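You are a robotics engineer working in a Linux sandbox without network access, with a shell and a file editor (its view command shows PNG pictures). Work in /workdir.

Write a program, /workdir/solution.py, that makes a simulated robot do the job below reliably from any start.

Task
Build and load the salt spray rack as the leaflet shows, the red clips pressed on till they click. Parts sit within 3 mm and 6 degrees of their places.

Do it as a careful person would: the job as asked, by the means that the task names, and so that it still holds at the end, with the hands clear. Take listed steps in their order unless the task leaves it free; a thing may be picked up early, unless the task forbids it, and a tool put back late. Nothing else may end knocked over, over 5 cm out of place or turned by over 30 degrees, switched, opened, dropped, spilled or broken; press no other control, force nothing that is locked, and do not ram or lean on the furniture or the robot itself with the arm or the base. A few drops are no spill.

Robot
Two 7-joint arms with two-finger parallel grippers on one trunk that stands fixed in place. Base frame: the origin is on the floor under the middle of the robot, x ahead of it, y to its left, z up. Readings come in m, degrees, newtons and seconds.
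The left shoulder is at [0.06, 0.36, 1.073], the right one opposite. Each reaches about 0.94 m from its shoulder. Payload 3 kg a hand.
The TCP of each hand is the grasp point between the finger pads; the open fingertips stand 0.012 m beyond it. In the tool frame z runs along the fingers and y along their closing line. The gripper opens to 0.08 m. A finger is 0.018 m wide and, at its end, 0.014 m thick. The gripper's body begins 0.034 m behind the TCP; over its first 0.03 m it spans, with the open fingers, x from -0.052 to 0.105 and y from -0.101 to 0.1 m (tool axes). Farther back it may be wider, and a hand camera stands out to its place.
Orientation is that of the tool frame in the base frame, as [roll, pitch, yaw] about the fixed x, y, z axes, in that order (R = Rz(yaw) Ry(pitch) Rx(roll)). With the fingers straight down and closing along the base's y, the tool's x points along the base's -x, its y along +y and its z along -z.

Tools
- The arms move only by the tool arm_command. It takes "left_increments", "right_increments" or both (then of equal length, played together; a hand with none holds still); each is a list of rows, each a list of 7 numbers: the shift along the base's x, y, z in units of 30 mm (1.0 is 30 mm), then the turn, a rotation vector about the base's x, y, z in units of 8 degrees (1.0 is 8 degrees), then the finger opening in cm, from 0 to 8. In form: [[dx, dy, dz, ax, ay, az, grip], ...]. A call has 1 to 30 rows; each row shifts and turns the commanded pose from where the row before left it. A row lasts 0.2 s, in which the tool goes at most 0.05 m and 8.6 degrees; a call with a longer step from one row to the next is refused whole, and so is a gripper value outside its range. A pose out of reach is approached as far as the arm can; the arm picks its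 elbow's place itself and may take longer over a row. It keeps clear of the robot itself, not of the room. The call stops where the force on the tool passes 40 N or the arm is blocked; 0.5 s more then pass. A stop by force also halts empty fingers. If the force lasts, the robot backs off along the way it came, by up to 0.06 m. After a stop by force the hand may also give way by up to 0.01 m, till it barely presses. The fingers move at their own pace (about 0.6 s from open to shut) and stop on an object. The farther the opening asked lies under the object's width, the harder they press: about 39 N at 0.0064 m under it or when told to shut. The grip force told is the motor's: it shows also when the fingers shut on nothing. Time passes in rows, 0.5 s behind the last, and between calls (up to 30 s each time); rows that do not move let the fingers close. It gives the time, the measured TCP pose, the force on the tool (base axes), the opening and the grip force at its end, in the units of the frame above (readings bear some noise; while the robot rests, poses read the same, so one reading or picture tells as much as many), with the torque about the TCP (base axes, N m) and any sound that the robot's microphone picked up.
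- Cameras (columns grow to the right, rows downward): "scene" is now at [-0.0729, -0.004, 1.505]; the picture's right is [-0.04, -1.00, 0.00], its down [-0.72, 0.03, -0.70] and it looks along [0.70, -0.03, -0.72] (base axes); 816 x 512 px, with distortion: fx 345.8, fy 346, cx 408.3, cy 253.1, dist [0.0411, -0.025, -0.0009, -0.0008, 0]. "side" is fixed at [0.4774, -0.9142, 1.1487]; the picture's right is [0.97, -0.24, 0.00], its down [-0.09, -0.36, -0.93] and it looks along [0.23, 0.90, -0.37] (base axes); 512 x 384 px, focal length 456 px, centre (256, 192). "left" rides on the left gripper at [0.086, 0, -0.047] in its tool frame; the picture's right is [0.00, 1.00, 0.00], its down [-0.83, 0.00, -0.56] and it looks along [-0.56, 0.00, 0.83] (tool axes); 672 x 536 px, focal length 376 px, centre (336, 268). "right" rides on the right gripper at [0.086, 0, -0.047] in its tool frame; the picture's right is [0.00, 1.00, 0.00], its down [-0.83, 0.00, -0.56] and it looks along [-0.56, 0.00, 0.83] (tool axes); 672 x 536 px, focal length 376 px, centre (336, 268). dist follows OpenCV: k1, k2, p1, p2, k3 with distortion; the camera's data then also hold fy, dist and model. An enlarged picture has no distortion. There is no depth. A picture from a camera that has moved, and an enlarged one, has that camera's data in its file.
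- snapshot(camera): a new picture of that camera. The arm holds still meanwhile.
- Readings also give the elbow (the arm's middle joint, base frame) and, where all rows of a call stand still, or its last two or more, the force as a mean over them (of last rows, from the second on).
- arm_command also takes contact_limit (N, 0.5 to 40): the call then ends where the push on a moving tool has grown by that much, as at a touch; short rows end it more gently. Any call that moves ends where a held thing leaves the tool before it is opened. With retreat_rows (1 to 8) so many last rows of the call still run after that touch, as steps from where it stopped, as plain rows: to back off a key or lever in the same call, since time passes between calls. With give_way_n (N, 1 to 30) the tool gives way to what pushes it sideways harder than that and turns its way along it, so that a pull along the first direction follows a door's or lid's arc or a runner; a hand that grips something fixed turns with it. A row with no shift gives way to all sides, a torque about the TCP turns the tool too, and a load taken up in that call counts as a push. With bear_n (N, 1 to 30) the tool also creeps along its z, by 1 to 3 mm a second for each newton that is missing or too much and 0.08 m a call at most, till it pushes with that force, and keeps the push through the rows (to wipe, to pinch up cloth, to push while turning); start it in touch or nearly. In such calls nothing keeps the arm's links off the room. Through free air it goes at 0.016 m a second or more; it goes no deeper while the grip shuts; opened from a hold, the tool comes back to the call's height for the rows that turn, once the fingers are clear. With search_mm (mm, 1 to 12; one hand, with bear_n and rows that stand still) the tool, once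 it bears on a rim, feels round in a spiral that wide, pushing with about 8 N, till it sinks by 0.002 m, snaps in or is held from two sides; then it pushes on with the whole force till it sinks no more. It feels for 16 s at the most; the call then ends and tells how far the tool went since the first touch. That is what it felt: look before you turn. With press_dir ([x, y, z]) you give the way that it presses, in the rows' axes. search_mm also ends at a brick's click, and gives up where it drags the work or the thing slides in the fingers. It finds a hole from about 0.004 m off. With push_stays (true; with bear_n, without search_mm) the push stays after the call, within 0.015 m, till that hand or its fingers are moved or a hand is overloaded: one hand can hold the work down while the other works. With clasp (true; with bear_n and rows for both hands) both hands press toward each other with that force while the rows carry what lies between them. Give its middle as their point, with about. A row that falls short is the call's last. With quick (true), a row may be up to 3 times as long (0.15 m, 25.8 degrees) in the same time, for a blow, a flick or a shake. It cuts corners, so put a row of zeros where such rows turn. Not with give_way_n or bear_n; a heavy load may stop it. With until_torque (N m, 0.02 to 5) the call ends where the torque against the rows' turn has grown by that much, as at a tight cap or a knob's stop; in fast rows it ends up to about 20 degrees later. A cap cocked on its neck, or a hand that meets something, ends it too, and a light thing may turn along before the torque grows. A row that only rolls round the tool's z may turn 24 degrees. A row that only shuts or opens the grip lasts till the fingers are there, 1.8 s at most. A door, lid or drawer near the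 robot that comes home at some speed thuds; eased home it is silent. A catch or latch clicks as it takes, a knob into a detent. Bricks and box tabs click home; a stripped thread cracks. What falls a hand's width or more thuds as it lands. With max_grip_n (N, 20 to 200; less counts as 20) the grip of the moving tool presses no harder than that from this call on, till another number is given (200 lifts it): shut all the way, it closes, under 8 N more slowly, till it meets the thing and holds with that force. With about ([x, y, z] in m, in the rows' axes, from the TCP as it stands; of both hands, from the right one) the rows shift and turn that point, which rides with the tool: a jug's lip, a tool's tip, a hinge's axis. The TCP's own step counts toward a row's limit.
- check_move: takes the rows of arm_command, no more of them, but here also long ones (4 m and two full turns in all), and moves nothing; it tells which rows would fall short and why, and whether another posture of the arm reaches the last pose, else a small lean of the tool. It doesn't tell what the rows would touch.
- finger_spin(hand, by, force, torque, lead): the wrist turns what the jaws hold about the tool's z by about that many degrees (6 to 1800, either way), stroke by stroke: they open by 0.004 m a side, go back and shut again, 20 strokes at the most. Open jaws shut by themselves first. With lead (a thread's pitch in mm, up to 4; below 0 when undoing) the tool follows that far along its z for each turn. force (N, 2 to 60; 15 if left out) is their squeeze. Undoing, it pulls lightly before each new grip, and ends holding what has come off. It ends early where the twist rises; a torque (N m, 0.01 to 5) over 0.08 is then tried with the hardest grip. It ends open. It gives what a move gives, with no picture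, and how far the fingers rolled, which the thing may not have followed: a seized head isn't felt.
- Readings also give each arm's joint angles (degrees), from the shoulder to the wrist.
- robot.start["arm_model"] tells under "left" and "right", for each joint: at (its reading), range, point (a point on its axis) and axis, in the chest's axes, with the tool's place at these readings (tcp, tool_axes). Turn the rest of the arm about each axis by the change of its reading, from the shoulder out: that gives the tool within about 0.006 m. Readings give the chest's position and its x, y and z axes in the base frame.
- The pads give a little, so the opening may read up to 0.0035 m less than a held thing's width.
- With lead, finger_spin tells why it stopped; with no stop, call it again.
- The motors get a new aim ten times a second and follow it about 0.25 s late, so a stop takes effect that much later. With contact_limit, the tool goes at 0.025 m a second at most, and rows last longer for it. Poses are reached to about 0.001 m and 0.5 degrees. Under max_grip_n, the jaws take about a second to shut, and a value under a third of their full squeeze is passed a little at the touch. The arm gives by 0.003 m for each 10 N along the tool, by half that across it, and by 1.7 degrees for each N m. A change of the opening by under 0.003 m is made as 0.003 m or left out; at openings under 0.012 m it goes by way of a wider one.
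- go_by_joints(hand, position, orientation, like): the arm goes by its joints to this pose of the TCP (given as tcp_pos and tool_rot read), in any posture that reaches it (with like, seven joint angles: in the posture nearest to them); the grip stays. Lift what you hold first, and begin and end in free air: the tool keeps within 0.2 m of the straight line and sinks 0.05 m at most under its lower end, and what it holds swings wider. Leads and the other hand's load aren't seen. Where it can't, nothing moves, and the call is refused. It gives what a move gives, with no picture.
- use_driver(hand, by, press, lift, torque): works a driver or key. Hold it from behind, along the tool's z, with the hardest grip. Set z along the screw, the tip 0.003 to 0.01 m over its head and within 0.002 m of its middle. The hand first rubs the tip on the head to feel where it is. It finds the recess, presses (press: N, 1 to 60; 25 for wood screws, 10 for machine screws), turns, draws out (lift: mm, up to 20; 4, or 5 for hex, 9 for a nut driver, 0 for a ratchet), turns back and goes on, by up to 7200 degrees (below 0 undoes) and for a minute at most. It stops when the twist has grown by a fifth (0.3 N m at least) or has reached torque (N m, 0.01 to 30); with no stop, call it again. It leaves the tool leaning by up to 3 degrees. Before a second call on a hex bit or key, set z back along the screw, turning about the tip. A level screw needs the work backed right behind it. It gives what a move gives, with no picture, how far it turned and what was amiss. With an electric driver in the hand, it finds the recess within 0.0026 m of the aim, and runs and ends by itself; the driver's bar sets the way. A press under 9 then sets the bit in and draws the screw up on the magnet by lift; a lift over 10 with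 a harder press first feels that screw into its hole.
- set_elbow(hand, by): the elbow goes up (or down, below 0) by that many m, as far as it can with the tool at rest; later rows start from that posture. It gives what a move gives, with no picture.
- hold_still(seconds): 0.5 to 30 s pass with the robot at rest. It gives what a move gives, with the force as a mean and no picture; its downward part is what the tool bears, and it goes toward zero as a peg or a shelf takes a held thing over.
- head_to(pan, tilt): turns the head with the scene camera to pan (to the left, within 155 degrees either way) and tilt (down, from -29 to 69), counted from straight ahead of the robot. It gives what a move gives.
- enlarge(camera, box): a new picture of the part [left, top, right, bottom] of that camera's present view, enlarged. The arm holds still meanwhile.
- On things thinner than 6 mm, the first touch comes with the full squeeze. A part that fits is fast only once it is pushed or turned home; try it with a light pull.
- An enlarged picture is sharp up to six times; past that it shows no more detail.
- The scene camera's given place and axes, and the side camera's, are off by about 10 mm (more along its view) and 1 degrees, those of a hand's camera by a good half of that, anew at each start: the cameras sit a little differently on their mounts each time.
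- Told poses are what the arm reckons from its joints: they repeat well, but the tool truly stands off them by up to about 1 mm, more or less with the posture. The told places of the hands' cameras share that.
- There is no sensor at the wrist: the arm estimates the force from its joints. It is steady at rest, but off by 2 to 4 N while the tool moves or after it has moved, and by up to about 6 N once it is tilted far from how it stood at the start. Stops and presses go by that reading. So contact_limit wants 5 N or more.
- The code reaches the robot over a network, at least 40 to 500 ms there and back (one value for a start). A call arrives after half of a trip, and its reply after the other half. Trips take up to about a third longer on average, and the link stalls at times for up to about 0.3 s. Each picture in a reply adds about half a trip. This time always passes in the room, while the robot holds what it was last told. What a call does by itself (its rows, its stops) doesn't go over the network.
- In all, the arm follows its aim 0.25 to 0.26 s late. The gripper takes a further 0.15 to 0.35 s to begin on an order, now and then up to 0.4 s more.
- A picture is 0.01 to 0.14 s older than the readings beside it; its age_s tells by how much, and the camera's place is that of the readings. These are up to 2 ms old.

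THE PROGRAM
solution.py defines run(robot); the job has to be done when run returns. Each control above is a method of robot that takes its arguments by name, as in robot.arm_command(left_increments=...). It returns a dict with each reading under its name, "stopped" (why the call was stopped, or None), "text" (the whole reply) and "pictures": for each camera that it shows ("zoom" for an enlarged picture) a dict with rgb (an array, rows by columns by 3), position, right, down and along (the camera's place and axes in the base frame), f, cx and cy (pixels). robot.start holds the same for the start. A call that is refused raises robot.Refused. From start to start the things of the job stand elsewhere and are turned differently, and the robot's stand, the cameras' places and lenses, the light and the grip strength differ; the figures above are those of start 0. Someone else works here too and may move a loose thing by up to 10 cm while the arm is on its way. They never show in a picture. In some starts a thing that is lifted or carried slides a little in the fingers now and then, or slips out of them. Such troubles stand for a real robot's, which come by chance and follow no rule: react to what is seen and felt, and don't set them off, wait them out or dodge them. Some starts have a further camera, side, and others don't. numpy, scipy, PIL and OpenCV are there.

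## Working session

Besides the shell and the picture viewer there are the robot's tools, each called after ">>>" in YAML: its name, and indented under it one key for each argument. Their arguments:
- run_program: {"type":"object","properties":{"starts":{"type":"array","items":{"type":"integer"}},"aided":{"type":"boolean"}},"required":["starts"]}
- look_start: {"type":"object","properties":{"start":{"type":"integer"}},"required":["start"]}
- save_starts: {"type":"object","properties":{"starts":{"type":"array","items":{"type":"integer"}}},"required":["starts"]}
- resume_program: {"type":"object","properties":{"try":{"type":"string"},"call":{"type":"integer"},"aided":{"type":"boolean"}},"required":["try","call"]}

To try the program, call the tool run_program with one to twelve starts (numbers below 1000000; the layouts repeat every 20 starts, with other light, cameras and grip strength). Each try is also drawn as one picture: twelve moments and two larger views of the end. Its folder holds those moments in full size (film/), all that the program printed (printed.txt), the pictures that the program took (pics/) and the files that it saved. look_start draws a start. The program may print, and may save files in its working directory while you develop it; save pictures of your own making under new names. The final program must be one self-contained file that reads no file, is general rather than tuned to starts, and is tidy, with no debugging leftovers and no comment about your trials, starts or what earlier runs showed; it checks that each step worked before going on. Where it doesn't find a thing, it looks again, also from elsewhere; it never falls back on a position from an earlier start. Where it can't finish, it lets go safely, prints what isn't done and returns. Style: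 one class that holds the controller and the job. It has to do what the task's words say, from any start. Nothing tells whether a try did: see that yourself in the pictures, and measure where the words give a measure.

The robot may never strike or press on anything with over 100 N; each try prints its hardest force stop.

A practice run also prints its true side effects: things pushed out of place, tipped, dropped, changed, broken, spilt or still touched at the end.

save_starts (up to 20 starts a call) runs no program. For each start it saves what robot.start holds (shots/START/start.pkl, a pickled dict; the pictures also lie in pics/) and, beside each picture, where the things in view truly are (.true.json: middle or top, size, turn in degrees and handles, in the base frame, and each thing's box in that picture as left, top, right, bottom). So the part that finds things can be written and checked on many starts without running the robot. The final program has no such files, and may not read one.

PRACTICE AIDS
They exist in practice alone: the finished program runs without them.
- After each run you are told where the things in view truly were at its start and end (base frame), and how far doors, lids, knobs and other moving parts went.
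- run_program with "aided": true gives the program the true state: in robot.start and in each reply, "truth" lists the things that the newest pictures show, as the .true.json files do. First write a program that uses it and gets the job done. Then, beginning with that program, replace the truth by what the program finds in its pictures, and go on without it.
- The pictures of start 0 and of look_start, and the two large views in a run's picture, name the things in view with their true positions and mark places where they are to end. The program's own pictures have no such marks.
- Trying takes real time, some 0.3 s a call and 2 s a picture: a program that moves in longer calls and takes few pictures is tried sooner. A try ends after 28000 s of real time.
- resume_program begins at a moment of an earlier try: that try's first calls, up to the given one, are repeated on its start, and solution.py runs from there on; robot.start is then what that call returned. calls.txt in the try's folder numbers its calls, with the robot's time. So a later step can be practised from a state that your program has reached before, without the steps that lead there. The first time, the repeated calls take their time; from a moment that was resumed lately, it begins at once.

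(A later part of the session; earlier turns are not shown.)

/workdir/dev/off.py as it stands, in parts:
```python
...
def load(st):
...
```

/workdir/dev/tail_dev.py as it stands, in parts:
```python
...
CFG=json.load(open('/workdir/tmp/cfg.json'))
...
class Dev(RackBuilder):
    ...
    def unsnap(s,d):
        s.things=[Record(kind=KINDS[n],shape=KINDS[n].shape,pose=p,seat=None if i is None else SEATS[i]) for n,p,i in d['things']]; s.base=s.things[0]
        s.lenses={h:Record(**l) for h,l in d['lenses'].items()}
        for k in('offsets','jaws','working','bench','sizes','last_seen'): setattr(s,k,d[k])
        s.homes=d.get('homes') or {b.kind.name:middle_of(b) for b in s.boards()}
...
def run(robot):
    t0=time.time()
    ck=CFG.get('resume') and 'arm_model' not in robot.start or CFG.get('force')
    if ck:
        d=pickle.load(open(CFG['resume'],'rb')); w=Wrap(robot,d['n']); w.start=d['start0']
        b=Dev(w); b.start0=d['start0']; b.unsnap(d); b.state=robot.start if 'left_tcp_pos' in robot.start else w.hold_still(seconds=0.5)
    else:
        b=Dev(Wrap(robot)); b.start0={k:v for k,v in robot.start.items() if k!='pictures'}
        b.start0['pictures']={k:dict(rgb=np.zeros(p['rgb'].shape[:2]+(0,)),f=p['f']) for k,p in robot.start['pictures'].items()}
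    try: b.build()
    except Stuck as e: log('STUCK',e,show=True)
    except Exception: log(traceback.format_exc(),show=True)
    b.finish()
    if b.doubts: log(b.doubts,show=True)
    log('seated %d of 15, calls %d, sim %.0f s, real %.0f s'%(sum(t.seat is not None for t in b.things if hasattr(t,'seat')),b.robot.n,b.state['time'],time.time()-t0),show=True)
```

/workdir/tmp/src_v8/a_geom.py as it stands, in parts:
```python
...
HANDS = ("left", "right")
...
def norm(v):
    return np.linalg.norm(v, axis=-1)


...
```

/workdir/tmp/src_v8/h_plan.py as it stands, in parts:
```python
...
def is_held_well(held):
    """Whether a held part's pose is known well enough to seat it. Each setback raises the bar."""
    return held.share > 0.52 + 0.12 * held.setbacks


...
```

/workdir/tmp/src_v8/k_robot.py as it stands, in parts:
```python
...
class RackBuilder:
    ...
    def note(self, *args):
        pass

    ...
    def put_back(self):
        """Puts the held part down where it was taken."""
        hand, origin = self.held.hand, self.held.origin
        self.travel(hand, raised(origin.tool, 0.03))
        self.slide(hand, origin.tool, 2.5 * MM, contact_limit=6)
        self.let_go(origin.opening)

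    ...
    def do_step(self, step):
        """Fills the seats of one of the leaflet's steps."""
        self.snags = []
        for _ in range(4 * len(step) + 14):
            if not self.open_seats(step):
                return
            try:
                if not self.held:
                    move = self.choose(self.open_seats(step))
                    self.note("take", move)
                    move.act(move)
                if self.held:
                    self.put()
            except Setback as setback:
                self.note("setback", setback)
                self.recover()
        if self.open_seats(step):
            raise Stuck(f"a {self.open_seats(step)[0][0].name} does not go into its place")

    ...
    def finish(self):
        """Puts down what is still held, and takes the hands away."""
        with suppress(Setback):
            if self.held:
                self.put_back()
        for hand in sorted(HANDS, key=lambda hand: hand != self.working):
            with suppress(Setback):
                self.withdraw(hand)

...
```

```bash
cd /workdir/runs; grep -h "sits collector" 02[5-9]*/log.txt | awk '{$1=$1};1' | cut -c1-100 | head -60; echo; grep -h "sits panel" 02[5-9]*/log.txt | awk '{$1=$1};1' | cut -c1-100 | head -40
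```

```text
sits collector share 0.91 moved [0.5 0.4 2.6] [-0.1 1. 0.9]
sits collector share 0.85 moved [0.2 0.4 0. ] [-1. 1. -0.8]
sits collector share 0.90 moved [-0.1 0.6 1.6] [-1.1 -0.3 74.9]
sits collector share 0.90 moved [0. 0.7 2.2] [ 0.4 0.8 -3.7]
sits collector share 0.90 moved [0.1 0.7 1.4] [ 0.9 0.2 -135. ]
sits collector share 0.89 moved [0.1 0.4 1.7] [ 0.2 0.5 -134.9]
sits collector share 0.91 moved [-0.8 0.1 1.2] [ 0.1 -0.7 -29.8]
sits collector share 0.87 moved [-0.4 0.1 0. ] [-0.8 -0.1 -0.1]
sits collector share 0.91 moved [-0.1 0.1 1.5] [ 0.1 -1.1 -30. ]
sits collector share 0.89 moved [0.2 0.1 1.5] [ -0.1 -0.1 -30. ]
sits collector share 0.88 moved [0.8 0.8 2.6] [-0.2 1.1 1. ]
sits collector share 0.91 moved [-0.4 0.8 2.3] [-0.3 -0. 0.1]
sits collector share 0.88 moved [-0.5 -0.4 2.2] [ 0.3 0.8 -5.9]
sits collector share 0.91 moved [-0.4 -0. 2.3] [-0.1 -0. -0.2]
sits collector share 0.87 moved [ 0.7 -0.4 3.4] [ 1.1 0.9 -4.7]
sits collector share 0.90 moved [ 0.7 -0.1 0.2] [ 0.1 0.4 -0.8]
sits collector share 0.84 moved [ 0.2 -0.3 2.7] [ 0.6 0.3 -3.6]
sits collector share 0.91 moved [-0.7 0.1 1.2] [-0.1 -0.5 -0.6]
sits collector share 0.89 moved [-0.6 0.4 0. ] [-1.3 -0.4 0.5]
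sits collector share 0.91 moved [-1.1 -0. 1.4] [ 0.1 -0.2 0.3]
sits collector share 0.83 moved [-0.1 0.2 1.8] [-0.2 0.5 0.2]
sits collector share 0.91 moved [-1.2 -0.2 0.8] [-0.1 -0.4 -1. ]
sits collector share 0.88 moved [-0.7 -0.8 2.2] [ 0.3 -0.3 -11.6]
sits collector share 0.91 moved [ 0.8 -0.1 1.8] [ 0.3 0.8 -0.4]
sits collector share 0.89 moved [-0.1 -0.1 2.2] [ 0.4 0.4 -3.6]
sits collector share 0.91 moved [-0.5 0.4 2.2] [ 0.2 -0.2 -1. ]
sits collector share 0.86 moved [ 0.2 -0.4 2.4] [ 0.7 0.3 -1.1]
sits collector share 0.91 moved [0.7 0.6 2.1] [-0.4 0.8 -0.1]
sits collector share 0.86 moved [0.2 0.2 3.3] [ 0.4 0.7 -2.1]
sits collector share 0.90 moved [-0.5 -0.1 1.1] [ 0.1 -0.1 -1.5]
sits collector share 0.85 moved [-0.1 -0.3 1.3] [ 0. 0.6 -1.4]
sits collector share 0.89 moved [ 0.5 -0.2 2.8] [-0.2 0.7 0.2]
sits collector share 0.88 moved [0.6 0.2 1.7] [ 0.4 -0. 2.5]

sits panel share 0.88 moved [ 1.1 -0.2 -0.4] [0. 1.9 0. ]
sits panel share 0.84 moved [ 2. -0.1 1.2] [ 0.1 2.4 -0.1]
sits panel share 0.87 moved [1.6 0.1 1.2] [0.2 1.7 0. ]
sits panel share 0.88 moved [1.8 0.2 1.1] [0.3 2.2 0.3]
sits panel share 0.87 moved [1.6 0.4 1.1] [ 0.1 1.3 -0. ]
sits panel share 0.83 moved [2. 0.6 0.9] [0. 1.9 0.3]
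sits panel share 0.89 moved [1.2 0.1 0.6] [ 0.2 0.6 -0. ]
sits panel share 0.75 moved [1. 0.1 0. ] [-0.1 1.7 -0.3]
sits panel share 0.88 moved [1.2 0.1 1.1] [-0.2 0.8 -0.2]
sits panel share 0.77 moved [ 1.4 -0.1 0.4] [-0.1 2.1 0.2]
sits panel share 0.85 moved [2.1 0.1 1.3] [ 0.4 2.6 -0.2]
sits panel share 0.88 moved [ 1.7 -0.2 1.3] [ 0. 1.2 -0.1]
sits panel share 0.86 moved [1.8 0.2 0.9] [-0.2 2.3 -0.2]
sits panel share 0.87 moved [1.6 0.2 1. ] [ 0.1 1.2 -0.2]
sits panel share 0.86 moved [2. 0.5 0.9] [0.2 2.1 0.3]
sits panel share 0.87 moved [1.3 0.6 1.1] [-0.1 0.8 0.1]
sits panel share 0.87 moved [1.9 0.5 0.9] [0.4 1.6 0.2]
sits panel share 0.84 moved [1.3 0.1 0.6] [-0.2 1.9 -0.1]
sits panel share 0.84 moved [1.4 0.4 0.6] [-0.5 1.9 -0.1]
sits panel share 0.89 moved [1.2 0.1 1. ] [-0.1 0.7 -0.2]
sits panel share 0.77 moved [ 1.7 -0.2 0.8] [ 0.2 1.5 -0.1]
sits panel share 0.84 moved [ 0.6 0. -0.2] [-0.1 1. 0.4]
sits panel share 0.81 moved [ 0.5 -0.1 -1. ] [0.5 1.5 0.4]
sits panel share 0.89 moved [1.5 0.3 1. ] [-0.3 1.9 -0.6]
sits panel share 0.81 moved [ 1.8 -0.1 0.9] [ 0.2 2.4 -0. ]
sits panel share 0.88 moved [ 1.2 -0.2 0.2] [0.1 2.1 0.4]
sits panel share 0.79 moved [1.6 0.1 0.6] [ 0.8 2.3 -0.4]
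sits panel share 0.85 moved [ 1.7 -0.4 2. ] [1.2 0.9 1.7]
sits panel share 0.76 moved [2.3 0.1 1.2] [ 0.1 2.4 -0.1]
sits panel share 0.87 moved [ 1.4 -0.1 0.4] [-0.1 2. 0.2]
sits panel share 0.83 moved [ 1.6 -0.3 0.4] [ 0.1 2.2 -0.1]
sits panel share 0.88 moved [ 0.9 -0. -0.4] [-0. 1.6 0.1]
sits panel share 0.78 moved [ 1.6 -0.2 1. ] [ 0.3 2.3 -0.2]
```

```bash
cd /workdir/runs; grep -h "sits funnel" 02[5-9]*/log.txt | awk '{$1=$1};1' | cut -c1-100 | head -40; grep -n "recheck" 029*/log.txt | cut -c1-160
```

```text
sits funnel share 0.84 moved [-0.6 -0.4 1.3] [-9.000e-01 1.000e-01 1.348e+02]
sits funnel share 0.88 moved [0.1 0. 1.5] [-0.3 0.6 0.9]
sits funnel share 0.89 moved [-0.2 0.4 1.1] [ 0.3 0. -0.3]
sits funnel share 0.85 moved [0.2 0.4 1.1] [-0.7 -0.4 1.5]
sits funnel share 0.89 moved [0.1 0.6 0.7] [0.3 1. 0.7]
sits funnel share 0.83 moved [0.1 0.1 0.8] [-0.7 0.9 -0.7]
sits funnel share 0.89 moved [ 0.1 0.2 -0. ] [-0.5 0.6 -0. ]
sits funnel share 0.81 moved [-0.4 -0.1 0. ] [ 0.1 -0.4 -0.1]
sits funnel share 0.94 moved [ 0.2 -0.1 0.1] [0.1 0. 0.3]
sits funnel share 0.74 moved [ 0.3 -0.2 -0.2] [-0.1 -0.3 -2.5]
sits funnel share 0.90 moved [1.5 0.8 1.6] [ -2.1 -1.2 120.1]
sits funnel share 0.81 moved [0.9 0.4 1.6] [-0.2 -0.1 -1.3]
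sits funnel share 0.89 moved [-0.1 -0.3 0.2] [-0.2 0.9 0.1]
sits funnel share 0.78 moved [ 0. -0.6 0.5] [-0.5 0.4 -0.6]
sits funnel share 0.89 moved [ 0.4 -0.2 0.9] [0.5 0.9 1. ]
sits funnel share 0.79 moved [ 0.9 -0.5 0.7] [-0. 0.6 2.7]
sits funnel share 0.88 moved [-0.2 -0.3 1.1] [ 0.7 -0.2 1.4]
sits funnel share 0.70 moved [ 0.2 -0.1 0.1] [-0.1 0.4 0.3]
sits funnel share 0.89 moved [-0.6 0. 0.1] [ 0.1 -0.3 0.1]
sits funnel share 0.76 moved [-0.5 -0.3 0.6] [-0.9 0.1 1.4]
sits funnel share 0.89 moved [-0.6 -0.3 0.6] [ -0. -0.6 -164.6]
sits funnel share 0.77 moved [-0.2 -0.1 0.7] [-0.5 0.8 -1.9]
sits funnel share 0.89 moved [-0.1 0.1 -0.5] [-1. 1.6 0.5]
sits funnel share 0.74 moved [-0.2 -0.2 -0. ] [-0.3 -0.1 -0.2]
sits funnel share 0.88 moved [-0.2 -0.1 0.9] [-0.6 0.4 15.1]
sits funnel share 0.80 moved [-0.2 -0.3 0.9] [-0.5 0.5 15.1]
sits funnel share 0.84 moved [0.4 0.1 0.1] [-0.1 0.7 -0.1]
sits funnel share 0.80 moved [ 0.8 -0.8 0.6] [-1. 0.2 5.2]
sits funnel share 0.93 moved [0.3 0.2 0.1] [-0.4 0.7 0.1]
sits funnel share 0.75 moved [0.3 0.2 1.4] [-0.4 0.7 -1. ]
sits funnel share 0.88 moved [-0.4 -0.4 0.8] [-0.7 -0.3 0.4]
sits funnel share 0.81 moved [-0.3 -0.5 0.7] [-0.7 -0.1 0.4]
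sits funnel share 0.91 moved [ 0.6 -0.3 0.8] [-1.000e+00 -1.000e-01 1.202e+02]
sits funnel share 0.77 moved [ 0.2 -0.3 1.2] [-0.3 0.8 1. ]
029_start122/log.txt:366:   recheck specimen board share 0.90 moved [-0.3  0.3  0. ] [0.  0.1 0. ]
029_start122/log.txt:408:   recheck specimen board share 0.85 moved [-0.1 -0.2 -0. ] [-0.  0. -0.]
029_start122/log.txt:409:   recheck frame board share 0.59 moved [-0.1 -0.1  0. ] [ 0.   0.  -0.1]
029_start122/log.txt:488:   recheck specimen board share 0.86 moved [0.3 0.2 0.1] [-0.  0.  0.]
029_start122/log.txt:489:   recheck frame board share 0.79 moved [-0.5  1.  -0. ] [ 0.   0.  -0.1]
029_start123/log.txt:327:   recheck specimen board share 0.84 moved [-0.2  0.6  0.1] [ 0.  0. -0.]
029_start123/log.txt:328:   recheck frame board share 0.75 moved [-0.3  0.2  0. ] [ 0.  -0.   0.1]
029_start131/log.txt:155:   recheck specimen board share 0.82 moved [ 0.6  1.  -0.1] [ 0.  -0.   0.2]
029_start131/log.txt:156:   recheck frame board share 0.22 moved [0.3 0.  0. ] [-0.  -0.   0.7]
029_start131/log.txt:434:   recheck specimen board share 0.86 moved [-0.9 -0.   0.7] [-0.   0.  -0.2]
029_start131/log.txt:504:   recheck specimen board share 0.82 moved [-0.2 -0.1 -0.1] [ 0.1 -0.  -0. ]
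029_start134/log.txt:155:   recheck frame board share 0.80 moved [-1.1 -0.2  0.5] [ 0.  -0.1  0.2]
029_start134/log.txt:170:   recheck frame board share 0.17 moved [-2.9  0.3 -0.1] [-0.   0.  -1.5]
029_start134/log.txt:264:   recheck frame board share 0.69 moved [ 0.4  0.3 -0. ] [-0.1  0.1 -0.1]
029_start134/log.txt:543:   recheck specimen board share 0.30 moved [ 0.2 -2.7 -0.2] [-0.   0.  -0.9]
```

```bash
cd /workdir/dev; cat > t37.py <<'E'
import pickle,glob,re,sys,numpy as np
for run in sorted(glob.glob('/workdir/runs/02[5-9]_*')+glob.glob('/workdir/runs/03*')):
    cks=sorted(glob.glob(run+'/ck*.pkl'),key=lambda f:int(re.findall(r'ck(\d+)',f)[0]))
    if len(cks)<5: continue
    a,b=[pickle.load(open(f,'rb')) for f in (cks[0],cks[-1])]
    out=[]
    for name in('base','frame board','specimen board'):
        p=[[t[1] for t in d['things'] if t[0]==name] for d in(a,b)]
        if p[0] and p[1]:
            p,q=p[0][0],p[1][0]; r=q[:3,:3]@p[:3,:3].T
            out.append('%s %.0fmm %.0fdeg'%(name[:5],np.linalg.norm(p[:3,3]-q[:3,3])*1000,np.degrees(np.arctan2(r[1,0],r[0,0]))))
    print(run[-12:],cks[-1].split('/')[-1],out)
E
python t37.py
```

```text
025_start114 ck439.pkl ['base 1mm -0deg', 'frame 11mm 1deg', 'speci 3mm -1deg']
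025_start116 ck361.pkl ['base 1mm 0deg', 'frame 10mm 3deg', 'speci 0mm 0deg']
025_start118 ck353.pkl ['base 1mm 0deg', 'frame 10mm 1deg', 'speci 1mm 0deg']
/025_start97 ck281.pkl ['base 1mm 0deg', 'frame 1mm 0deg', 'speci 1mm -0deg']
/025_start99 ck279.pkl ['base 1mm -0deg', 'frame 0mm -0deg', 'speci 0mm 0deg']
027_start118 ck370.pkl ['base 1mm 0deg', 'frame 0mm -0deg', 'speci 0mm 0deg']
028_start101 ck338.pkl ['base 1mm 0deg', 'frame 1mm -0deg', 'speci 1mm -0deg']
028_start106 ck280.pkl ['base 0mm 0deg', 'frame 0mm -0deg', 'speci 0mm 0deg']
028_start108 ck308.pkl ['base 1mm -0deg', 'frame 1mm -0deg', 'speci 0mm 0deg']
028_start111 ck486.pkl ['base 1mm -0deg', 'frame 1mm -0deg', 'speci 1mm 0deg']
028_start112 ck287.pkl ['base 2mm 0deg', 'frame 0mm -0deg', 'speci 0mm 0deg']
029_start122 ck371.pkl ['base 1mm -0deg', 'frame 1mm -0deg', 'speci 0mm 0deg']
029_start123 ck324.pkl ['base 1mm 0deg', 'frame 0mm 0deg', 'speci 1mm -0deg']
029_start129 ck294.pkl ['base 1mm -0deg', 'frame 0mm -0deg', 'speci 0mm 0deg']
029_start131 ck364.pkl ['base 1mm -0deg', 'frame 7mm -2deg', 'speci 1mm 0deg']
029_start134 ck364.pkl ['base 1mm 0deg', 'frame 14mm 2deg', 'speci 19mm -1deg']
```

```bash
cd /workdir; python - <<'E'
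import re
p='src/h_plan.py'; s=open(p).read()
s=s.replace('''"""Whether a held part's pose is known well enough to seat it. Each setback raises the bar."""''','''"""Whether a held part's pose is known well enough to seat it. It takes more after each setback."""''')
open(p,'w').write(s)
p='src/k_robot.py'; s=open(p).read()
s=s.replace('''            except Setback as setback:
                self.note("setback", setback)
''','''            except (Setback, self.robot.Refused) as setback:
                self.note("setback", setback)
''')
s=s.replace('''        with suppress(Setback):
            if self.held:
                self.put_back()
        for hand in sorted(HANDS, key=lambda hand: hand != self.working):
            with suppress(Setback):
''','''        with suppress(Setback, self.robot.Refused):
            if self.held:
                self.put_back()
        for hand in sorted(HANDS, key=lambda hand: hand != self.working):
            with suppress(Setback, self.robot.Refused):
''')
open(p,'w').write(s)
p='dev/tail_dev.py'; s=open(p).read()
s=s.replace("b.unsnap(d);","b.unsnap(d); b.homes={k:v+np.array(CFG.get('homes',{}).get(k,0)) for k,v in b.homes.items()};")
open(p,'w').write(s)
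E
python dev/build.py tail_dev; echo '{"resume":"/workdir/runs/029_start134/ck364.pkl","force":true,"homes":{"frame board":[-0.02,0.03,0],"specimen board":[0.01,-0.033,0]}}' > tmp/cfg.json
```

```text
(no output)
```

>>> resume_program:
  try: "029_start134"
  call: 364

```text
start 134: the program ran to its end; ended at 968 s after 20 calls; force stops 0; side effects: none; picture: runs/030_start134/film.png
truly, at the start (base frame, m): rack cheek middle [0.677, 0.426, 0.785], turned -85.0 degrees; hanger bar middle [0.794, 0.351, 0.764], turned -85.0 degrees; rack cheek middle [0.683, 0.362, 0.785], turned -85.0 degrees; hanger bar middle [0.935, 0.327, 0.746], turned 75.0 degrees; zinc sample bolt middle [0.815, -0.273, 0.774], turned 66.0 degrees; zinc sample bolt middle [0.685, -0.311, 0.774], turned -16.0 degrees; passivated sample bolt middle [0.672, -0.149, 0.774], turned -8.0 degrees; passivated sample bolt middle [0.715, -0.14, 0.774], turned -90.0 degrees; oxide sample bolt middle [0.732, -0.244, 0.774], turned 93.0 degrees; oxide sample bolt middle [0.593, -0.081, 0.766], turned -93.0 degrees; fog collector middle [0.761, -0.114, 0.778], turned 2.0 degrees; fog funnel middle [0.893, -0.252, 0.757], turned 176.0 degrees; reference panel middle [0.785, -0.278, 0.783], turned -90.0 degrees; locking clip middle [0.608, 0.275, 0.752], turned -175.0 degrees; locking clip middle [0.635, 0.177, 0.748], turned 91.0 degrees; specimen board middle [0.75, -0.21, 0.756], turned -90.0 degrees
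truly, at the end (base frame, m): rack cheek middle [0.818, 0.135, 0.791], turned -90.0 degrees; hanger bar middle [0.844, 0.05, 0.822], turned 90.0 degrees; rack cheek middle [0.818, -0.035, 0.791], turned 90.0 degrees; hanger bar middle [0.792, 0.049, 0.822], turned -90.0 degrees; zinc sample bolt middle [0.843, 0.101, 0.81], turned -90.0 degrees; zinc sample bolt middle [0.792, 0.099, 0.81], turned 29.0 degrees; passivated sample bolt middle [0.844, 0.05, 0.81], turned 30.0 degrees; passivated sample bolt middle [0.793, 0.049, 0.81], turned -90.0 degrees; oxide sample bolt middle [0.844, 0.0, 0.81], turned 150.0 degrees; oxide sample bolt middle [0.792, -0.002, 0.81], turned 150.0 degrees; fog collector middle [0.73, 0.12, 0.784], turned 3.0 degrees; fog funnel middle [0.73, 0.12, 0.811], turned 144.0 degrees; reference panel middle [0.736, -0.005, 0.79], turned -90.0 degrees; locking clip middle [0.818, 0.135, 0.83], turned 90.0 degrees; locking clip middle [0.818, -0.035, 0.83], turned -90.0 degrees
seated 15 of 15, calls 384, sim 968 s, real 42 s
```

```bash
cd /workdir/runs/030_start134; cut -c1-260 log.txt
```

```text
  #365 916s arm_c r n=20  pos [0.7312, -0.2271, 0.786] F [-0.2, -0.2, 0.4] op 0.0006 gf 0.2 j [-19, 54, 36, 93, -47, 46, -157] |   
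  #366 919s arm_c r n=11 {'contact_limit': 6} pos [0.732, -0.2279, 0.7618] F [-1.1, 0.9, 1.0] op 0.0006 gf 0.1 j [-18, 56, 35, 92, -48, 45, -156] | stopped in row 11 (right hand): the force on the tool changed by as much as was asked; the commanded pose now   
  #367 922s arm_c r n=10 {'bear_n': 8, 'press_dir': [0, 0, -1]} pos [0.7617, -0.2583, 0.7619] F [-1.4, 0.0, 7.4] op 0.0006 gf 0.1 j [-19, 60, 34, 85, -47, 47, -162] |   
  #368 923s arm_c r n=5  pos [0.761, -0.2581, 0.7969] F [-1.6, -0.1, 1.3] op 0.0006 gf 0.1 j [-20, 56, 36, 87, -45, 49, -162] |   
  #369 927s arm_c r n=17  pos [0.7982, -0.1963, 1.0434] F [-0.4, 0.4, 0.6] op 0.0797 gf 0.1 j [-20, 41, 46, 78, -33, 61, -165] |   
  #370 look r off [-0.2 -1.1  0.3] [-0.   0.1  0. ]
  #371 933s arm_c r n=22  pos [0.693, -0.3422, 1.018] F [0.1, -0.5, 1.5] op 0.0797 gf 0.0 j [-27, 20, 32, 104, -10, 59, -66] |   
  #372 look r off [-0.1 -1.   0.2] [-0.   0.1  0. ]
  #373 937s arm_c r n=17  pos [0.601, -0.1742, 1.0188] F [-1.5, -0.4, -0.8] op 0.0797 gf 0.0 j [-9, 7, 29, 119, -6, 54, 40] |   
  #374 look r off [-0.  -1.2  0.1] [-0.1 -0.   0. ]
CHECKPOINT 374
  #375 942s arm_c r n=17  pos [0.42, -0.4485, 1.073] F [-0.3, 0.1, -0.7] op 0.0797 gf 0.0 j [-26, -32, 11, 149, 7, 63, 41] |   
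  #376 944s go_by l n=0 {'hand': 'left', 'position': [0.6296999999999999, 0.36019999999999996, 1.0129], 'orientation': [180.0, 0.0, 120.00000000000001], 'like': [0.005833176261186175, 7.223130736891149, 0.00022210829911705472, 118.31558024994393, 0.00351395458
  #377 949s arm_c l n=18  pos [0.7173, -0.005, 0.9865] F [-3.3, -0.3, -0.1] op 0.0794 gf 0.0 j [31, 42, -2, 68, 0, 69, 66] |   
  #378 look l off [0.4 0.2 0.1] [-0.1  0.1  0. ]
  #379 954s arm_c l n=17  pos [0.736, 0.1193, 0.9877] F [-2.2, 0.5, 0.0] op 0.0794 gf 0.1 j [10, 34, 12, 83, -6, 62, -30] |   
  #380 look l off [0.3 0.4 0.4] [-0.1  0.   0. ]
  #381 960s arm_c l n=26  pos [0.8309, 0.0752, 1.0005] F [-2.6, -0.3, -0.5] op 0.0794 gf 0.1 j [-2, 56, 38, 57, -22, 60, -174] |   
  #382 look l off [0.1 0.3 0.6] [-0.1  0.1 -0. ]
   base base share 0.83 moved [0.1 1.6 0.3] [ 0. -0.  0.]
   sits panel share 0.86 moved [ 1.8 -0.2  1.1] [-0.2  1.7 -0.1]
   sits collector share 0.81 moved [ 0.7 -0.   1.3] [0.3 0.4 1.1]
   sits yellow bolt share 0.78 moved [0.5 0.  0.1] [ 0.5 -0.4  1. ]
   sits yellow bolt share 0.81 moved [ 1.  -1.1  0.4] [ 0.2 -0.  -0. ]
   sits black bolt share 0.72 moved [ 0.8 -1.5  0.1] [ 0.4 -0.3  0.1]
   sits black bolt share 0.73 moved [ 0.4 -0.1 -0. ] [0.  0.4 0.3]
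   sits zinc bolt share 0.71 moved [ 0.4 -1.2  0.5] [ 0.4  0.2 -1.5]
   sits zinc bolt share 0.74 moved [-0.1  0.3  0.3] [-1.4 -0.4  0.2]
   sits funnel share 0.80 moved [ 0.2 -0.2  1.1] [-0.2  0.7 -2.1]
  #383 966s arm_c l n=25  pos [0.4192, 0.4496, 1.0717] F [-1.3, -0.8, 0.0] op 0.0794 gf 0.1 j [-42, -35, 26, 149, 16, 65, -88] |   
  #384 968s arm_c r n=6  pos [0.42, -0.4485, 1.0729] F [0.1, -0.6, 1.2] op 0.0797 gf 0.0 j [-26, -32, 11, 149, 7, 63, 41] |   
seated 15 of 15, calls 384, sim 968 s, real 42 s
```

```bash
cd /workdir/runs; python - <<'E'
import pickle,numpy as np
for f in('029_start134/ck364.pkl','030_start134/ck374.pkl'):
    d=pickle.load(open(f,'rb'))
    print(f,[(t[0],np.round(t[1][:3,3],3),round(np.degrees(np.arctan2(t[1][1,0],t[1][0,0])),1)) for t in d['things'] if 'board' in t[0]],d['homes'])
E
```

```text
029_start134/ck364.pkl [('frame board', array([0.736, 0.349, 0.739]), np.float64(7.4)), ('specimen board', array([ 0.731, -0.214,  0.74 ]), np.float64(-1.0))] {'specimen board': array([ 0.75003874, -0.21102664,  0.7563069 ]), 'frame board': array([0.75021924, 0.34703888, 0.75047747])}
030_start134/ck374.pkl [('frame board', array([0.736, 0.349, 0.739]), np.float64(7.4)), ('specimen board', array([ 0.761, -0.243,  0.74 ]), np.float64(3.3))] {'specimen board': array([ 0.76003874, -0.24402664,  0.7563069 ]), 'frame board': array([0.73021924, 0.37703888, 0.75047747])}
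```

```bash
cd /workdir; echo '{}' > tmp/cfg.json
```

```text
(no output)
```

>>> run_program:
  starts: [120,124,125,127,130,133,135]

```text
start 120: the program ran to its end; ended at 1179 s after 418 calls; force stops 0; side effects: none; picture: runs/031_start120/film.png
truly, at the start (base frame, m): rack cheek middle [0.638, 0.307, 0.785], turned -96.0 degrees; hanger bar middle [0.738, 0.211, 0.764], turned -96.0 degrees; rack cheek middle [0.631, 0.243, 0.785], turned -96.0 degrees; hanger bar middle [0.796, 0.204, 0.764], turned -96.0 degrees; zinc sample bolt middle [0.768, -0.295, 0.774], turned -30.0 degrees; zinc sample bolt middle [0.614, -0.454, 0.748], turned -28.0 degrees; passivated sample bolt middle [0.622, -0.22, 0.774], turned -70.0 degrees; passivated sample bolt middle [0.712, -0.19, 0.766], turned -168.0 degrees; oxide sample bolt middle [0.666, -0.277, 0.774], turned -150.0 degrees; oxide sample bolt middle [0.863, -0.39, 0.766], turned 131.0 degrees; fog collector middle [0.735, -0.24, 0.778], turned -90.0 degrees; fog funnel middle [0.579, -0.4, 0.779], turned 87.0 degrees; reference panel middle [0.735, -0.378, 0.783], turned -90.0 degrees; locking clip middle [0.888, 0.232, 0.748], turned 79.0 degrees; locking clip middle [0.663, 0.131, 0.756], turned -5.0 degrees; specimen board middle [0.7, -0.31, 0.756], turned -90.0 degrees
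truly, at the end (base frame, m): rack cheek middle [0.768, 0.035, 0.791], turned -90.0 degrees; hanger bar middle [0.741, -0.051, 0.822], turned -90.0 degrees; rack cheek middle [0.768, -0.135, 0.791], turned -90.0 degrees; hanger bar middle [0.794, -0.05, 0.822], turned -90.0 degrees; zinc sample bolt middle [0.794, -0.001, 0.81], turned -150.0 degrees; zinc sample bolt middle [0.75, 0.333, 0.753], turned 35.0 degrees; passivated sample bolt middle [0.794, -0.05, 0.81], turned 90.0 degrees; passivated sample bolt middle [0.741, -0.051, 0.81], turned 150.0 degrees; oxide sample bolt middle [0.794, -0.1, 0.81], turned -30.0 degrees; oxide sample bolt middle [0.741, -0.101, 0.81], turned 151.0 degrees; fog collector middle [0.735, -0.24, 0.778], turned -90.0 degrees; fog funnel middle [0.579, -0.4, 0.779], turned 87.0 degrees; reference panel middle [0.735, -0.378, 0.783], turned -90.0 degrees; locking clip middle [0.768, -0.135, 0.83], turned -90.0 degrees; locking clip middle [0.768, 0.035, 0.83], turned 90.0 degrees; specimen board middle [0.7, -0.31, 0.756], turned -90.0 degrees
survey done, missing []
SETBACK #104 the clip did not get down to the bench
SETBACK #107 the clip slid in the fingers
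SETBACK #199 the black bolt did not come up
SETBACK #237 the black bolt did not come up
SETBACK #271 the zinc bolt did not go in
SETBACK #279 the zinc bolt did not go in
SETBACK #282 the zinc bolt slid in the fingers
SETBACK #299 the zinc bolt slid in the fingers
SETBACK #314 the zinc bolt slid in the fingers
SETBACK #317 the zinc bolt slid in the fingers
SETBACK #321 the zinc bolt slid in the fingers
SETBACK #329 the zinc bolt is not where it was
SETBACK #343 the hand was stopped on its way
SETBACK #354 the zinc bolt is not where it was
STUCK no zinc bolt can be found and taken
seated 11 of 15, calls 418, sim 1179 s, real 1423 s

start 124: the program ran to its end; ended at 784 s after 337 calls; force stops 0; side effects: none; picture: runs/031_start124/film.png
truly, at the start (base frame, m): rack cheek middle [0.631, 0.29, 0.785], turned -98.0 degrees; hanger bar middle [0.728, 0.19, 0.764], turned -98.0 degrees; rack cheek middle [0.622, 0.226, 0.785], turned -98.0 degrees; hanger bar middle [0.785, 0.182, 0.764], turned -98.0 degrees; zinc sample bolt middle [0.89, -0.312, 0.766], turned 45.0 degrees; zinc sample bolt middle [0.659, -0.496, 0.766], turned 158.0 degrees; passivated sample bolt middle [0.603, -0.27, 0.774], turned 52.0 degrees; passivated sample bolt middle [0.665, -0.29, 0.774], turned -90.0 degrees; oxide sample bolt middle [0.721, -0.324, 0.774], turned -53.0 degrees; oxide sample bolt middle [0.579, -0.508, 0.766], turned 15.0 degrees; fog collector middle [0.729, -0.256, 0.778], turned 80.0 degrees; fog funnel middle [0.735, -0.558, 0.771], turned -131.0 degrees; reference panel middle [0.735, -0.428, 0.783], turned -90.0 degrees; locking clip middle [0.878, 0.159, 0.748], turned 165.0 degrees; locking clip middle [0.592, 0.01, 0.748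], turned 99.0 degrees; frame board middle [0.684, 0.196, 0.751], turned -98.0 degrees
truly, at the end (base frame, m): rack cheek middle [0.768, -0.015, 0.791], turned -90.0 degrees; hanger bar middle [0.793, -0.101, 0.822], turned -90.0 degrees; rack cheek middle [0.768, -0.185, 0.791], turned -90.0 degrees; hanger bar middle [0.741, -0.1, 0.822], turned -90.0 degrees; zinc sample bolt middle [0.741, -0.05, 0.81], turned 151.0 degrees; zinc sample bolt middle [0.794, -0.051, 0.81], turned -90.0 degrees; passivated sample bolt middle [0.793, -0.101, 0.81], turned 150.0 degrees; passivated sample bolt middle [0.741, -0.101, 0.81], turned -31.0 degrees; oxide sample bolt middle [0.793, -0.152, 0.81], turned -150.0 degrees; oxide sample bolt middle [0.741, -0.15, 0.81], turned -30.0 degrees; fog collector middle [0.68, -0.031, 0.784], turned 37.0 degrees; fog funnel middle [0.68, -0.031, 0.81], turned 7.0 degrees; reference panel middle [0.685, -0.155, 0.79], turned 90.0 degrees; locking clip middle [0.768, -0.015, 0.83], turned 90.0 degrees; locking clip middle [0.768, -0.185, 0.83], turned -90.0 degrees; specimen board middle [0.7, -0.36, 0.756], turned -90.0 degrees
survey done, missing []
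SETBACK #173 the hand was stopped on its way
seated 15 of 15, calls 337, sim 784 s, real 952 s

start 125: the program ran to its end; ended at 1007 s after 382 calls; force stops 0; side effects: none; picture: runs/031_start125/film.png
truly, at the start (base frame, m): rack cheek middle [0.623, 0.34, 0.785], turned -88.0 degrees; hanger bar middle [0.736, 0.259, 0.764], turned -88.0 degrees; rack cheek middle [0.625, 0.275, 0.785], turned -88.0 degrees; hanger bar middle [0.825, 0.248, 0.759], turned 74.0 degrees; zinc sample bolt middle [0.859, -0.341, 0.766], turned -55.0 degrees; zinc sample bolt middle [0.69, -0.344, 0.774], turned -173.0 degrees; passivated sample bolt middle [0.586, -0.124, 0.766], turned -176.0 degrees; passivated sample bolt middle [0.665, -0.19, 0.774], turned -90.0 degrees; oxide sample bolt middle [0.709, -0.212, 0.774], turned -29.0 degrees; oxide sample bolt middle [0.894, -0.208, 0.766], turned -98.0 degrees; fog collector middle [0.729, -0.121, 0.77], turned 21.0 degrees; fog funnel middle [0.593, -0.414, 0.771], turned -54.0 degrees; reference panel middle [0.735, -0.328, 0.783], turned -90.0 degrees; locking clip middle [0.689, 0.413, 0.748], turned 108.0 degrees; locking clip middle [0.55, 0.01, 0.748], turned -21.0 degrees; specimen board middle [0.7, -0.26, 0.756], turned -90.0 degrees
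truly, at the end (base frame, m): rack cheek middle [0.768, -0.085, 0.791], turned 90.0 degrees; hanger bar middle [0.742, -0.001, 0.822], turned -90.0 degrees; rack cheek middle [0.768, 0.085, 0.791], turned 90.0 degrees; hanger bar middle [0.795, 0.0, 0.822], turned -90.0 degrees; zinc sample bolt middle [0.742, 0.049, 0.81], turned 31.0 degrees; zinc sample bolt middle [0.795, 0.05, 0.81], turned 90.0 degrees; passivated sample bolt middle [0.795, 0.0, 0.81], turned 30.0 degrees; passivated sample bolt middle [0.742, -0.001, 0.81], turned -90.0 degrees; oxide sample bolt middle [0.795, -0.05, 0.81], turned -90.0 degrees; oxide sample bolt middle [0.742, -0.051, 0.81], turned 30.0 degrees; fog collector middle [0.68, 0.07, 0.784], turned -82.0 degrees; fog funnel middle [0.68, 0.07, 0.811], turned -7.0 degrees; reference panel middle [0.685, -0.055, 0.79], turned -90.0 degrees; locking clip middle [0.768, 0.085, 0.83], turned -91.0 degrees; locking clip middle [0.768, -0.085, 0.83], turned 90.0 degrees
survey done, missing []
SETBACK #137 the clip did not come up
SETBACK #174 the hand was stopped on its way
SETBACK #183 the clip is not where it was
SETBACK #237 the yellow bolt did not come up
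SETBACK #279 the zinc bolt did not come up
SETBACK #340 the collector is not where it was
seated 15 of 15, calls 382, sim 1006 s, real 1145 s

start 127: the program ran to its end; ended at 710 s after 273 calls; force stops 0; side effects: none; picture: runs/031_start127/film.png
truly, at the start (base frame, m): rack cheek middle [0.645, 0.35, 0.785], turned -90.0 degrees; hanger bar middle [0.755, 0.265, 0.764], turned -90.0 degrees; rack cheek middle [0.645, 0.285, 0.785], turned -90.0 degrees; hanger bar middle [0.864, 0.327, 0.746], turned -89.0 degrees; zinc sample bolt middle [0.777, -0.315, 0.774], turned 167.0 degrees; zinc sample bolt middle [0.681, -0.351, 0.774], turned -161.0 degrees; passivated sample bolt middle [0.562, -0.122, 0.766], turned 140.0 degrees; passivated sample bolt middle [0.665, -0.19, 0.774], turned -90.0 degrees; oxide sample bolt middle [0.729, -0.251, 0.774], turned 160.0 degrees; oxide sample bolt middle [0.698, -0.458, 0.766], turned 111.0 degrees; fog collector middle [0.735, -0.19, 0.778], turned -90.0 degrees; fog funnel middle [0.879, -0.327, 0.771], turned 148.0 degrees; reference panel middle [0.735, -0.328, 0.783], turned -90.0 degrees; locking clip middle [0.656, 0.399, 0.75], turned 90.0 degrees; locking clip middle [0.562, 0.108, 0.748], turned -165.0 degrees; specimen board middle [0.7, -0.26, 0.756], turned -90.0 degrees
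truly, at the end (base frame, m): rack cheek middle [0.768, -0.085, 0.791], turned 90.0 degrees; hanger bar middle [0.793, 0.0, 0.822], turned -90.0 degrees; rack cheek middle [0.768, 0.085, 0.791], turned 90.0 degrees; hanger bar middle [0.742, -0.001, 0.822], turned -90.0 degrees; zinc sample bolt middle [0.742, 0.049, 0.81], turned -89.0 degrees; zinc sample bolt middle [0.793, 0.049, 0.81], turned 90.0 degrees; passivated sample bolt middle [0.741, -0.002, 0.81], turned 30.0 degrees; passivated sample bolt middle [0.793, -0.001, 0.81], turned 90.0 degrees; oxide sample bolt middle [0.793, -0.05, 0.81], turned -150.0 degrees; oxide sample bolt middle [0.741, -0.052, 0.81], turned 30.0 degrees; fog collector middle [0.679, 0.07, 0.784], turned 18.0 degrees; fog funnel middle [0.679, 0.07, 0.81], turned -162.0 degrees; reference panel middle [0.685, -0.055, 0.79], turned 90.0 degrees; locking clip middle [0.768, 0.085, 0.83], turned 90.0 degrees; locking clip middle [0.768, -0.085, 0.83], turned 90.0 degrees
survey done, missing []
seated 15 of 15, calls 273, sim 710 s, real 846 s

start 130: the program ran to its end; ended at 845 s after 417 calls; force stops 0; side effects: none; picture: runs/031_start130/film.png
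truly, at the start (base frame, m): rack cheek middle [0.643, 0.443, 0.785], turned -95.0 degrees; hanger bar middle [0.745, 0.347, 0.764], turned -95.0 degrees; rack cheek middle [0.637, 0.378, 0.785], turned -95.0 degrees; hanger bar middle [0.893, 0.356, 0.751], turned -10.0 degrees; zinc sample bolt middle [0.553, -0.061, 0.766], turned -136.0 degrees; zinc sample bolt middle [0.653, -0.339, 0.766], turned -35.0 degrees; passivated sample bolt middle [0.602, -0.168, 0.774], turned 159.0 degrees; passivated sample bolt middle [0.667, -0.107, 0.774], turned 55.0 degrees; oxide sample bolt middle [0.661, -0.173, 0.774], turned -179.0 degrees; oxide sample bolt middle [0.601, -0.242, 0.774], turned -44.0 degrees; fog collector middle [0.735, -0.14, 0.778], turned -90.0 degrees; fog funnel middle [0.87, -0.16, 0.771], turned -52.0 degrees; reference panel middle [0.735, -0.278, 0.783], turned -90.0 degrees; locking clip middle [0.627, 0.319, 0.763], turned -95.0 degrees; locking clip middle [0.568, -0.004, 0.748], turned 84.0 degrees; specimen board middle [0.7, -0.21, 0.756], turned -90.0 degrees
truly, at the end (base frame, m): rack cheek middle [0.768, 0.135, 0.792], turned -90.0 degrees; hanger bar middle [0.743, 0.05, 0.823], turned -90.0 degrees; rack cheek middle [0.768, -0.035, 0.791], turned 90.0 degrees; hanger bar middle [0.795, 0.05, 0.823], turned -90.0 degrees; zinc sample bolt middle [0.553, -0.061, 0.766], turned -136.0 degrees; zinc sample bolt middle [0.653, -0.339, 0.766], turned -35.0 degrees; passivated sample bolt middle [0.602, -0.168, 0.774], turned 159.0 degrees; passivated sample bolt middle [0.667, -0.107, 0.774], turned 55.0 degrees; oxide sample bolt middle [0.661, -0.173, 0.774], turned -179.0 degrees; oxide sample bolt middle [0.601, -0.242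, 0.774], turned -44.0 degrees; fog collector middle [0.735, -0.14, 0.778], turned -90.0 degrees; fog funnel middle [0.87, -0.16, 0.771], turned -52.0 degrees; reference panel middle [0.735, -0.278, 0.783], turned -90.0 degrees; locking clip middle [0.768, -0.035, 0.83], turned 90.0 degrees; locking clip middle [0.714, -0.251, 0.756], turned 160.0 degrees; specimen board middle [0.7, -0.21, 0.756], turned -90.0 degrees
survey done, missing []
SETBACK #73 the hand was stopped on its way
SETBACK #87 the hand was stopped on its way
SETBACK #153 the clip did not get down to the bench
SETBACK #160 the clip did not get down to the bench
SETBACK #167 the clip did not get down to the bench
SETBACK #181 the clip is not where it was
SETBACK #196 the fingers met something beside the clip
SETBACK #212 the fingers met something beside the clip
SETBACK #227 the fingers met something beside the zinc bolt
SETBACK #242 the fingers met something beside the zinc bolt
SETBACK #256 the fingers met something beside the clip
SETBACK #270 the fingers met something beside the clip
SETBACK #284 the fingers met something beside the clip
SETBACK #298 the clip is not where it was
SETBACK #314 the clip is not where it was
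SETBACK #328 the fingers met something beside the clip
SETBACK #342 the fingers met something beside the clip
SETBACK #356 the fingers met something beside the clip
SETBACK #370 the fingers met something beside the clip
SETBACK #384 the clip is not where it was
SETBACK #400 the fingers met something beside the black bolt
SETBACK #413 the black bolt is not where it was
STUCK a clip does not go into its place
seated 5 of 15, calls 417, sim 845 s, real 975 s

start 133: the program ran to its end; ended at 894 s after 359 calls; force stops 0; side effects: none; picture: runs/031_start133/film.png
truly, at the start (base frame, m): rack cheek middle [0.627, 0.286, 0.785], turned -90.0 degrees; hanger bar middle [0.737, 0.201, 0.764], turned -90.0 degrees; rack cheek middle [0.627, 0.221, 0.785], turned -90.0 degrees; hanger bar middle [0.902, 0.166, 0.746], turned 96.0 degrees; zinc sample bolt middle [0.573, -0.36, 0.774], turned -17.0 degrees; zinc sample bolt middle [0.741, -0.435, 0.766], turned 126.0 degrees; passivated sample bolt middle [0.592, -0.203, 0.774], turned 129.0 degrees; passivated sample bolt middle [0.665, -0.24, 0.774], turned -90.0 degrees; oxide sample bolt middle [0.665, -0.31, 0.774], turned -90.0 degrees; oxide sample bolt middle [0.785, -0.458, 0.748], turned -3.0 degrees; fog collector middle [0.712, -0.242, 0.778], turned -145.0 degrees; fog funnel middle [0.624, -0.471, 0.771], turned -130.0 degrees; reference panel middle [0.735, -0.378, 0.783], turned -90.0 degrees; locking clip middle [0.803, 0.207, 0.756], turned 131.0 degrees; locking clip middle [0.58, 0.027, 0.748], turned -26.0 degrees; frame board middle [0.692, 0.201, 0.751], turned -90.0 degrees
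truly, at the end (base frame, m): rack cheek middle [0.768, 0.035, 0.791], turned 90.0 degrees; hanger bar middle [0.794, -0.049, 0.822], turned -90.0 degrees; rack cheek middle [0.768, -0.135, 0.791], turned -90.0 degrees; hanger bar middle [0.742, -0.05, 0.822], turned 90.0 degrees; zinc sample bolt middle [0.795, 0.0, 0.81], turned 30.0 degrees; zinc sample bolt middle [0.743, 0.0, 0.81], turned 150.0 degrees; passivated sample bolt middle [0.742, -0.049, 0.81], turned 90.0 degrees; passivated sample bolt middle [0.795, -0.049, 0.81], turned 90.0 degrees; oxide sample bolt middle [0.794, -0.1, 0.81], turned 150.0 degrees; oxide sample bolt middle [0.742, -0.099, 0.81], turned -150.0 degrees; fog collector middle [0.68, 0.02, 0.784], turned 33.0 degrees; fog funnel middle [0.68, 0.02, 0.811], turned -170.0 degrees; reference panel middle [0.685, -0.105, 0.79], turned -90.0 degrees; locking clip middle [0.768, 0.035, 0.83], turned -90.0 degrees; locking clip middle [0.768, -0.135, 0.83], turned 90.0 degrees
survey done, missing []
SETBACK #316 the collector is not where it was
seated 15 of 15, calls 359, sim 894 s, real 1038 s

start 135: the program ran to its end; ended at 757 s after 329 calls; force stops 0; side effects: none; picture: runs/031_start135/film.png
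truly, at the start (base frame, m): rack cheek middle [0.641, 0.344, 0.785], turned -88.0 degrees; hanger bar middle [0.723, 0.31, 0.761], turned -84.0 degrees; rack cheek middle [0.643, 0.279, 0.785], turned -88.0 degrees; hanger bar middle [0.812, 0.264, 0.764], turned -88.0 degrees; zinc sample bolt middle [0.538, 0.003, 0.766], turned 85.0 degrees; zinc sample bolt middle [0.664, -0.403, 0.766], turned 37.0 degrees; passivated sample bolt middle [0.546, -0.144, 0.766], turned 119.0 degrees; passivated sample bolt middle [0.694, -0.142, 0.766], turned -15.0 degrees; oxide sample bolt middle [0.689, -0.249, 0.774], turned -105.0 degrees; oxide sample bolt middle [0.768, -0.411, 0.766], turned -106.0 degrees; fog collector middle [0.735, -0.19, 0.778], turned -90.0 degrees; fog funnel middle [0.56, -0.258, 0.771], turned 63.0 degrees; reference panel middle [0.735, -0.328, 0.783], turned -90.0 degrees; locking clip middle [0.64, 0.218, 0.763], turned -88.0 degrees; locking clip middle [0.565, 0.195, 0.748], turned -163.0 degrees; specimen board middle [0.7, -0.26, 0.756], turned -90.0 degrees
truly, at the end (base frame, m): rack cheek middle [0.768, -0.085, 0.791], turned 90.0 degrees; hanger bar middle [0.743, -0.001, 0.822], turned -90.0 degrees; rack cheek middle [0.768, 0.085, 0.791], turned -90.0 degrees; hanger bar middle [0.794, -0.001, 0.822], turned -90.0 degrees; zinc sample bolt middle [0.794, 0.049, 0.81], turned -150.0 degrees; zinc sample bolt middle [0.743, 0.049, 0.81], turned 90.0 degrees; passivated sample bolt middle [0.795, -0.001, 0.81], turned -91.0 degrees; passivated sample bolt middle [0.742, -0.001, 0.81], turned -90.0 degrees; oxide sample bolt middle [0.743, -0.051, 0.81], turned -91.0 degrees; oxide sample bolt middle [0.794, -0.051, 0.81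], turned 149.0 degrees; fog collector middle [0.68, 0.07, 0.784], turned 44.0 degrees; fog funnel middle [0.68, 0.07, 0.811], turned 30.0 degrees; reference panel middle [0.685, -0.055, 0.79], turned -90.0 degrees; locking clip middle [0.768, -0.085, 0.83], turned 90.0 degrees; locking clip middle [0.768, 0.085, 0.83], turned -90.0 degrees
survey done, missing []
SETBACK #84 the fingers did not close well on the bar
SETBACK #118 the clip slid in the fingers
SETBACK #123 the clip could go nowhere in that grip
SETBACK #128 the clip is not where it was
SETBACK #165 the clip is not where it was
SETBACK #261 the hand was stopped on its way
seated 15 of 15, calls 329, sim 757 s, real 898 s
```

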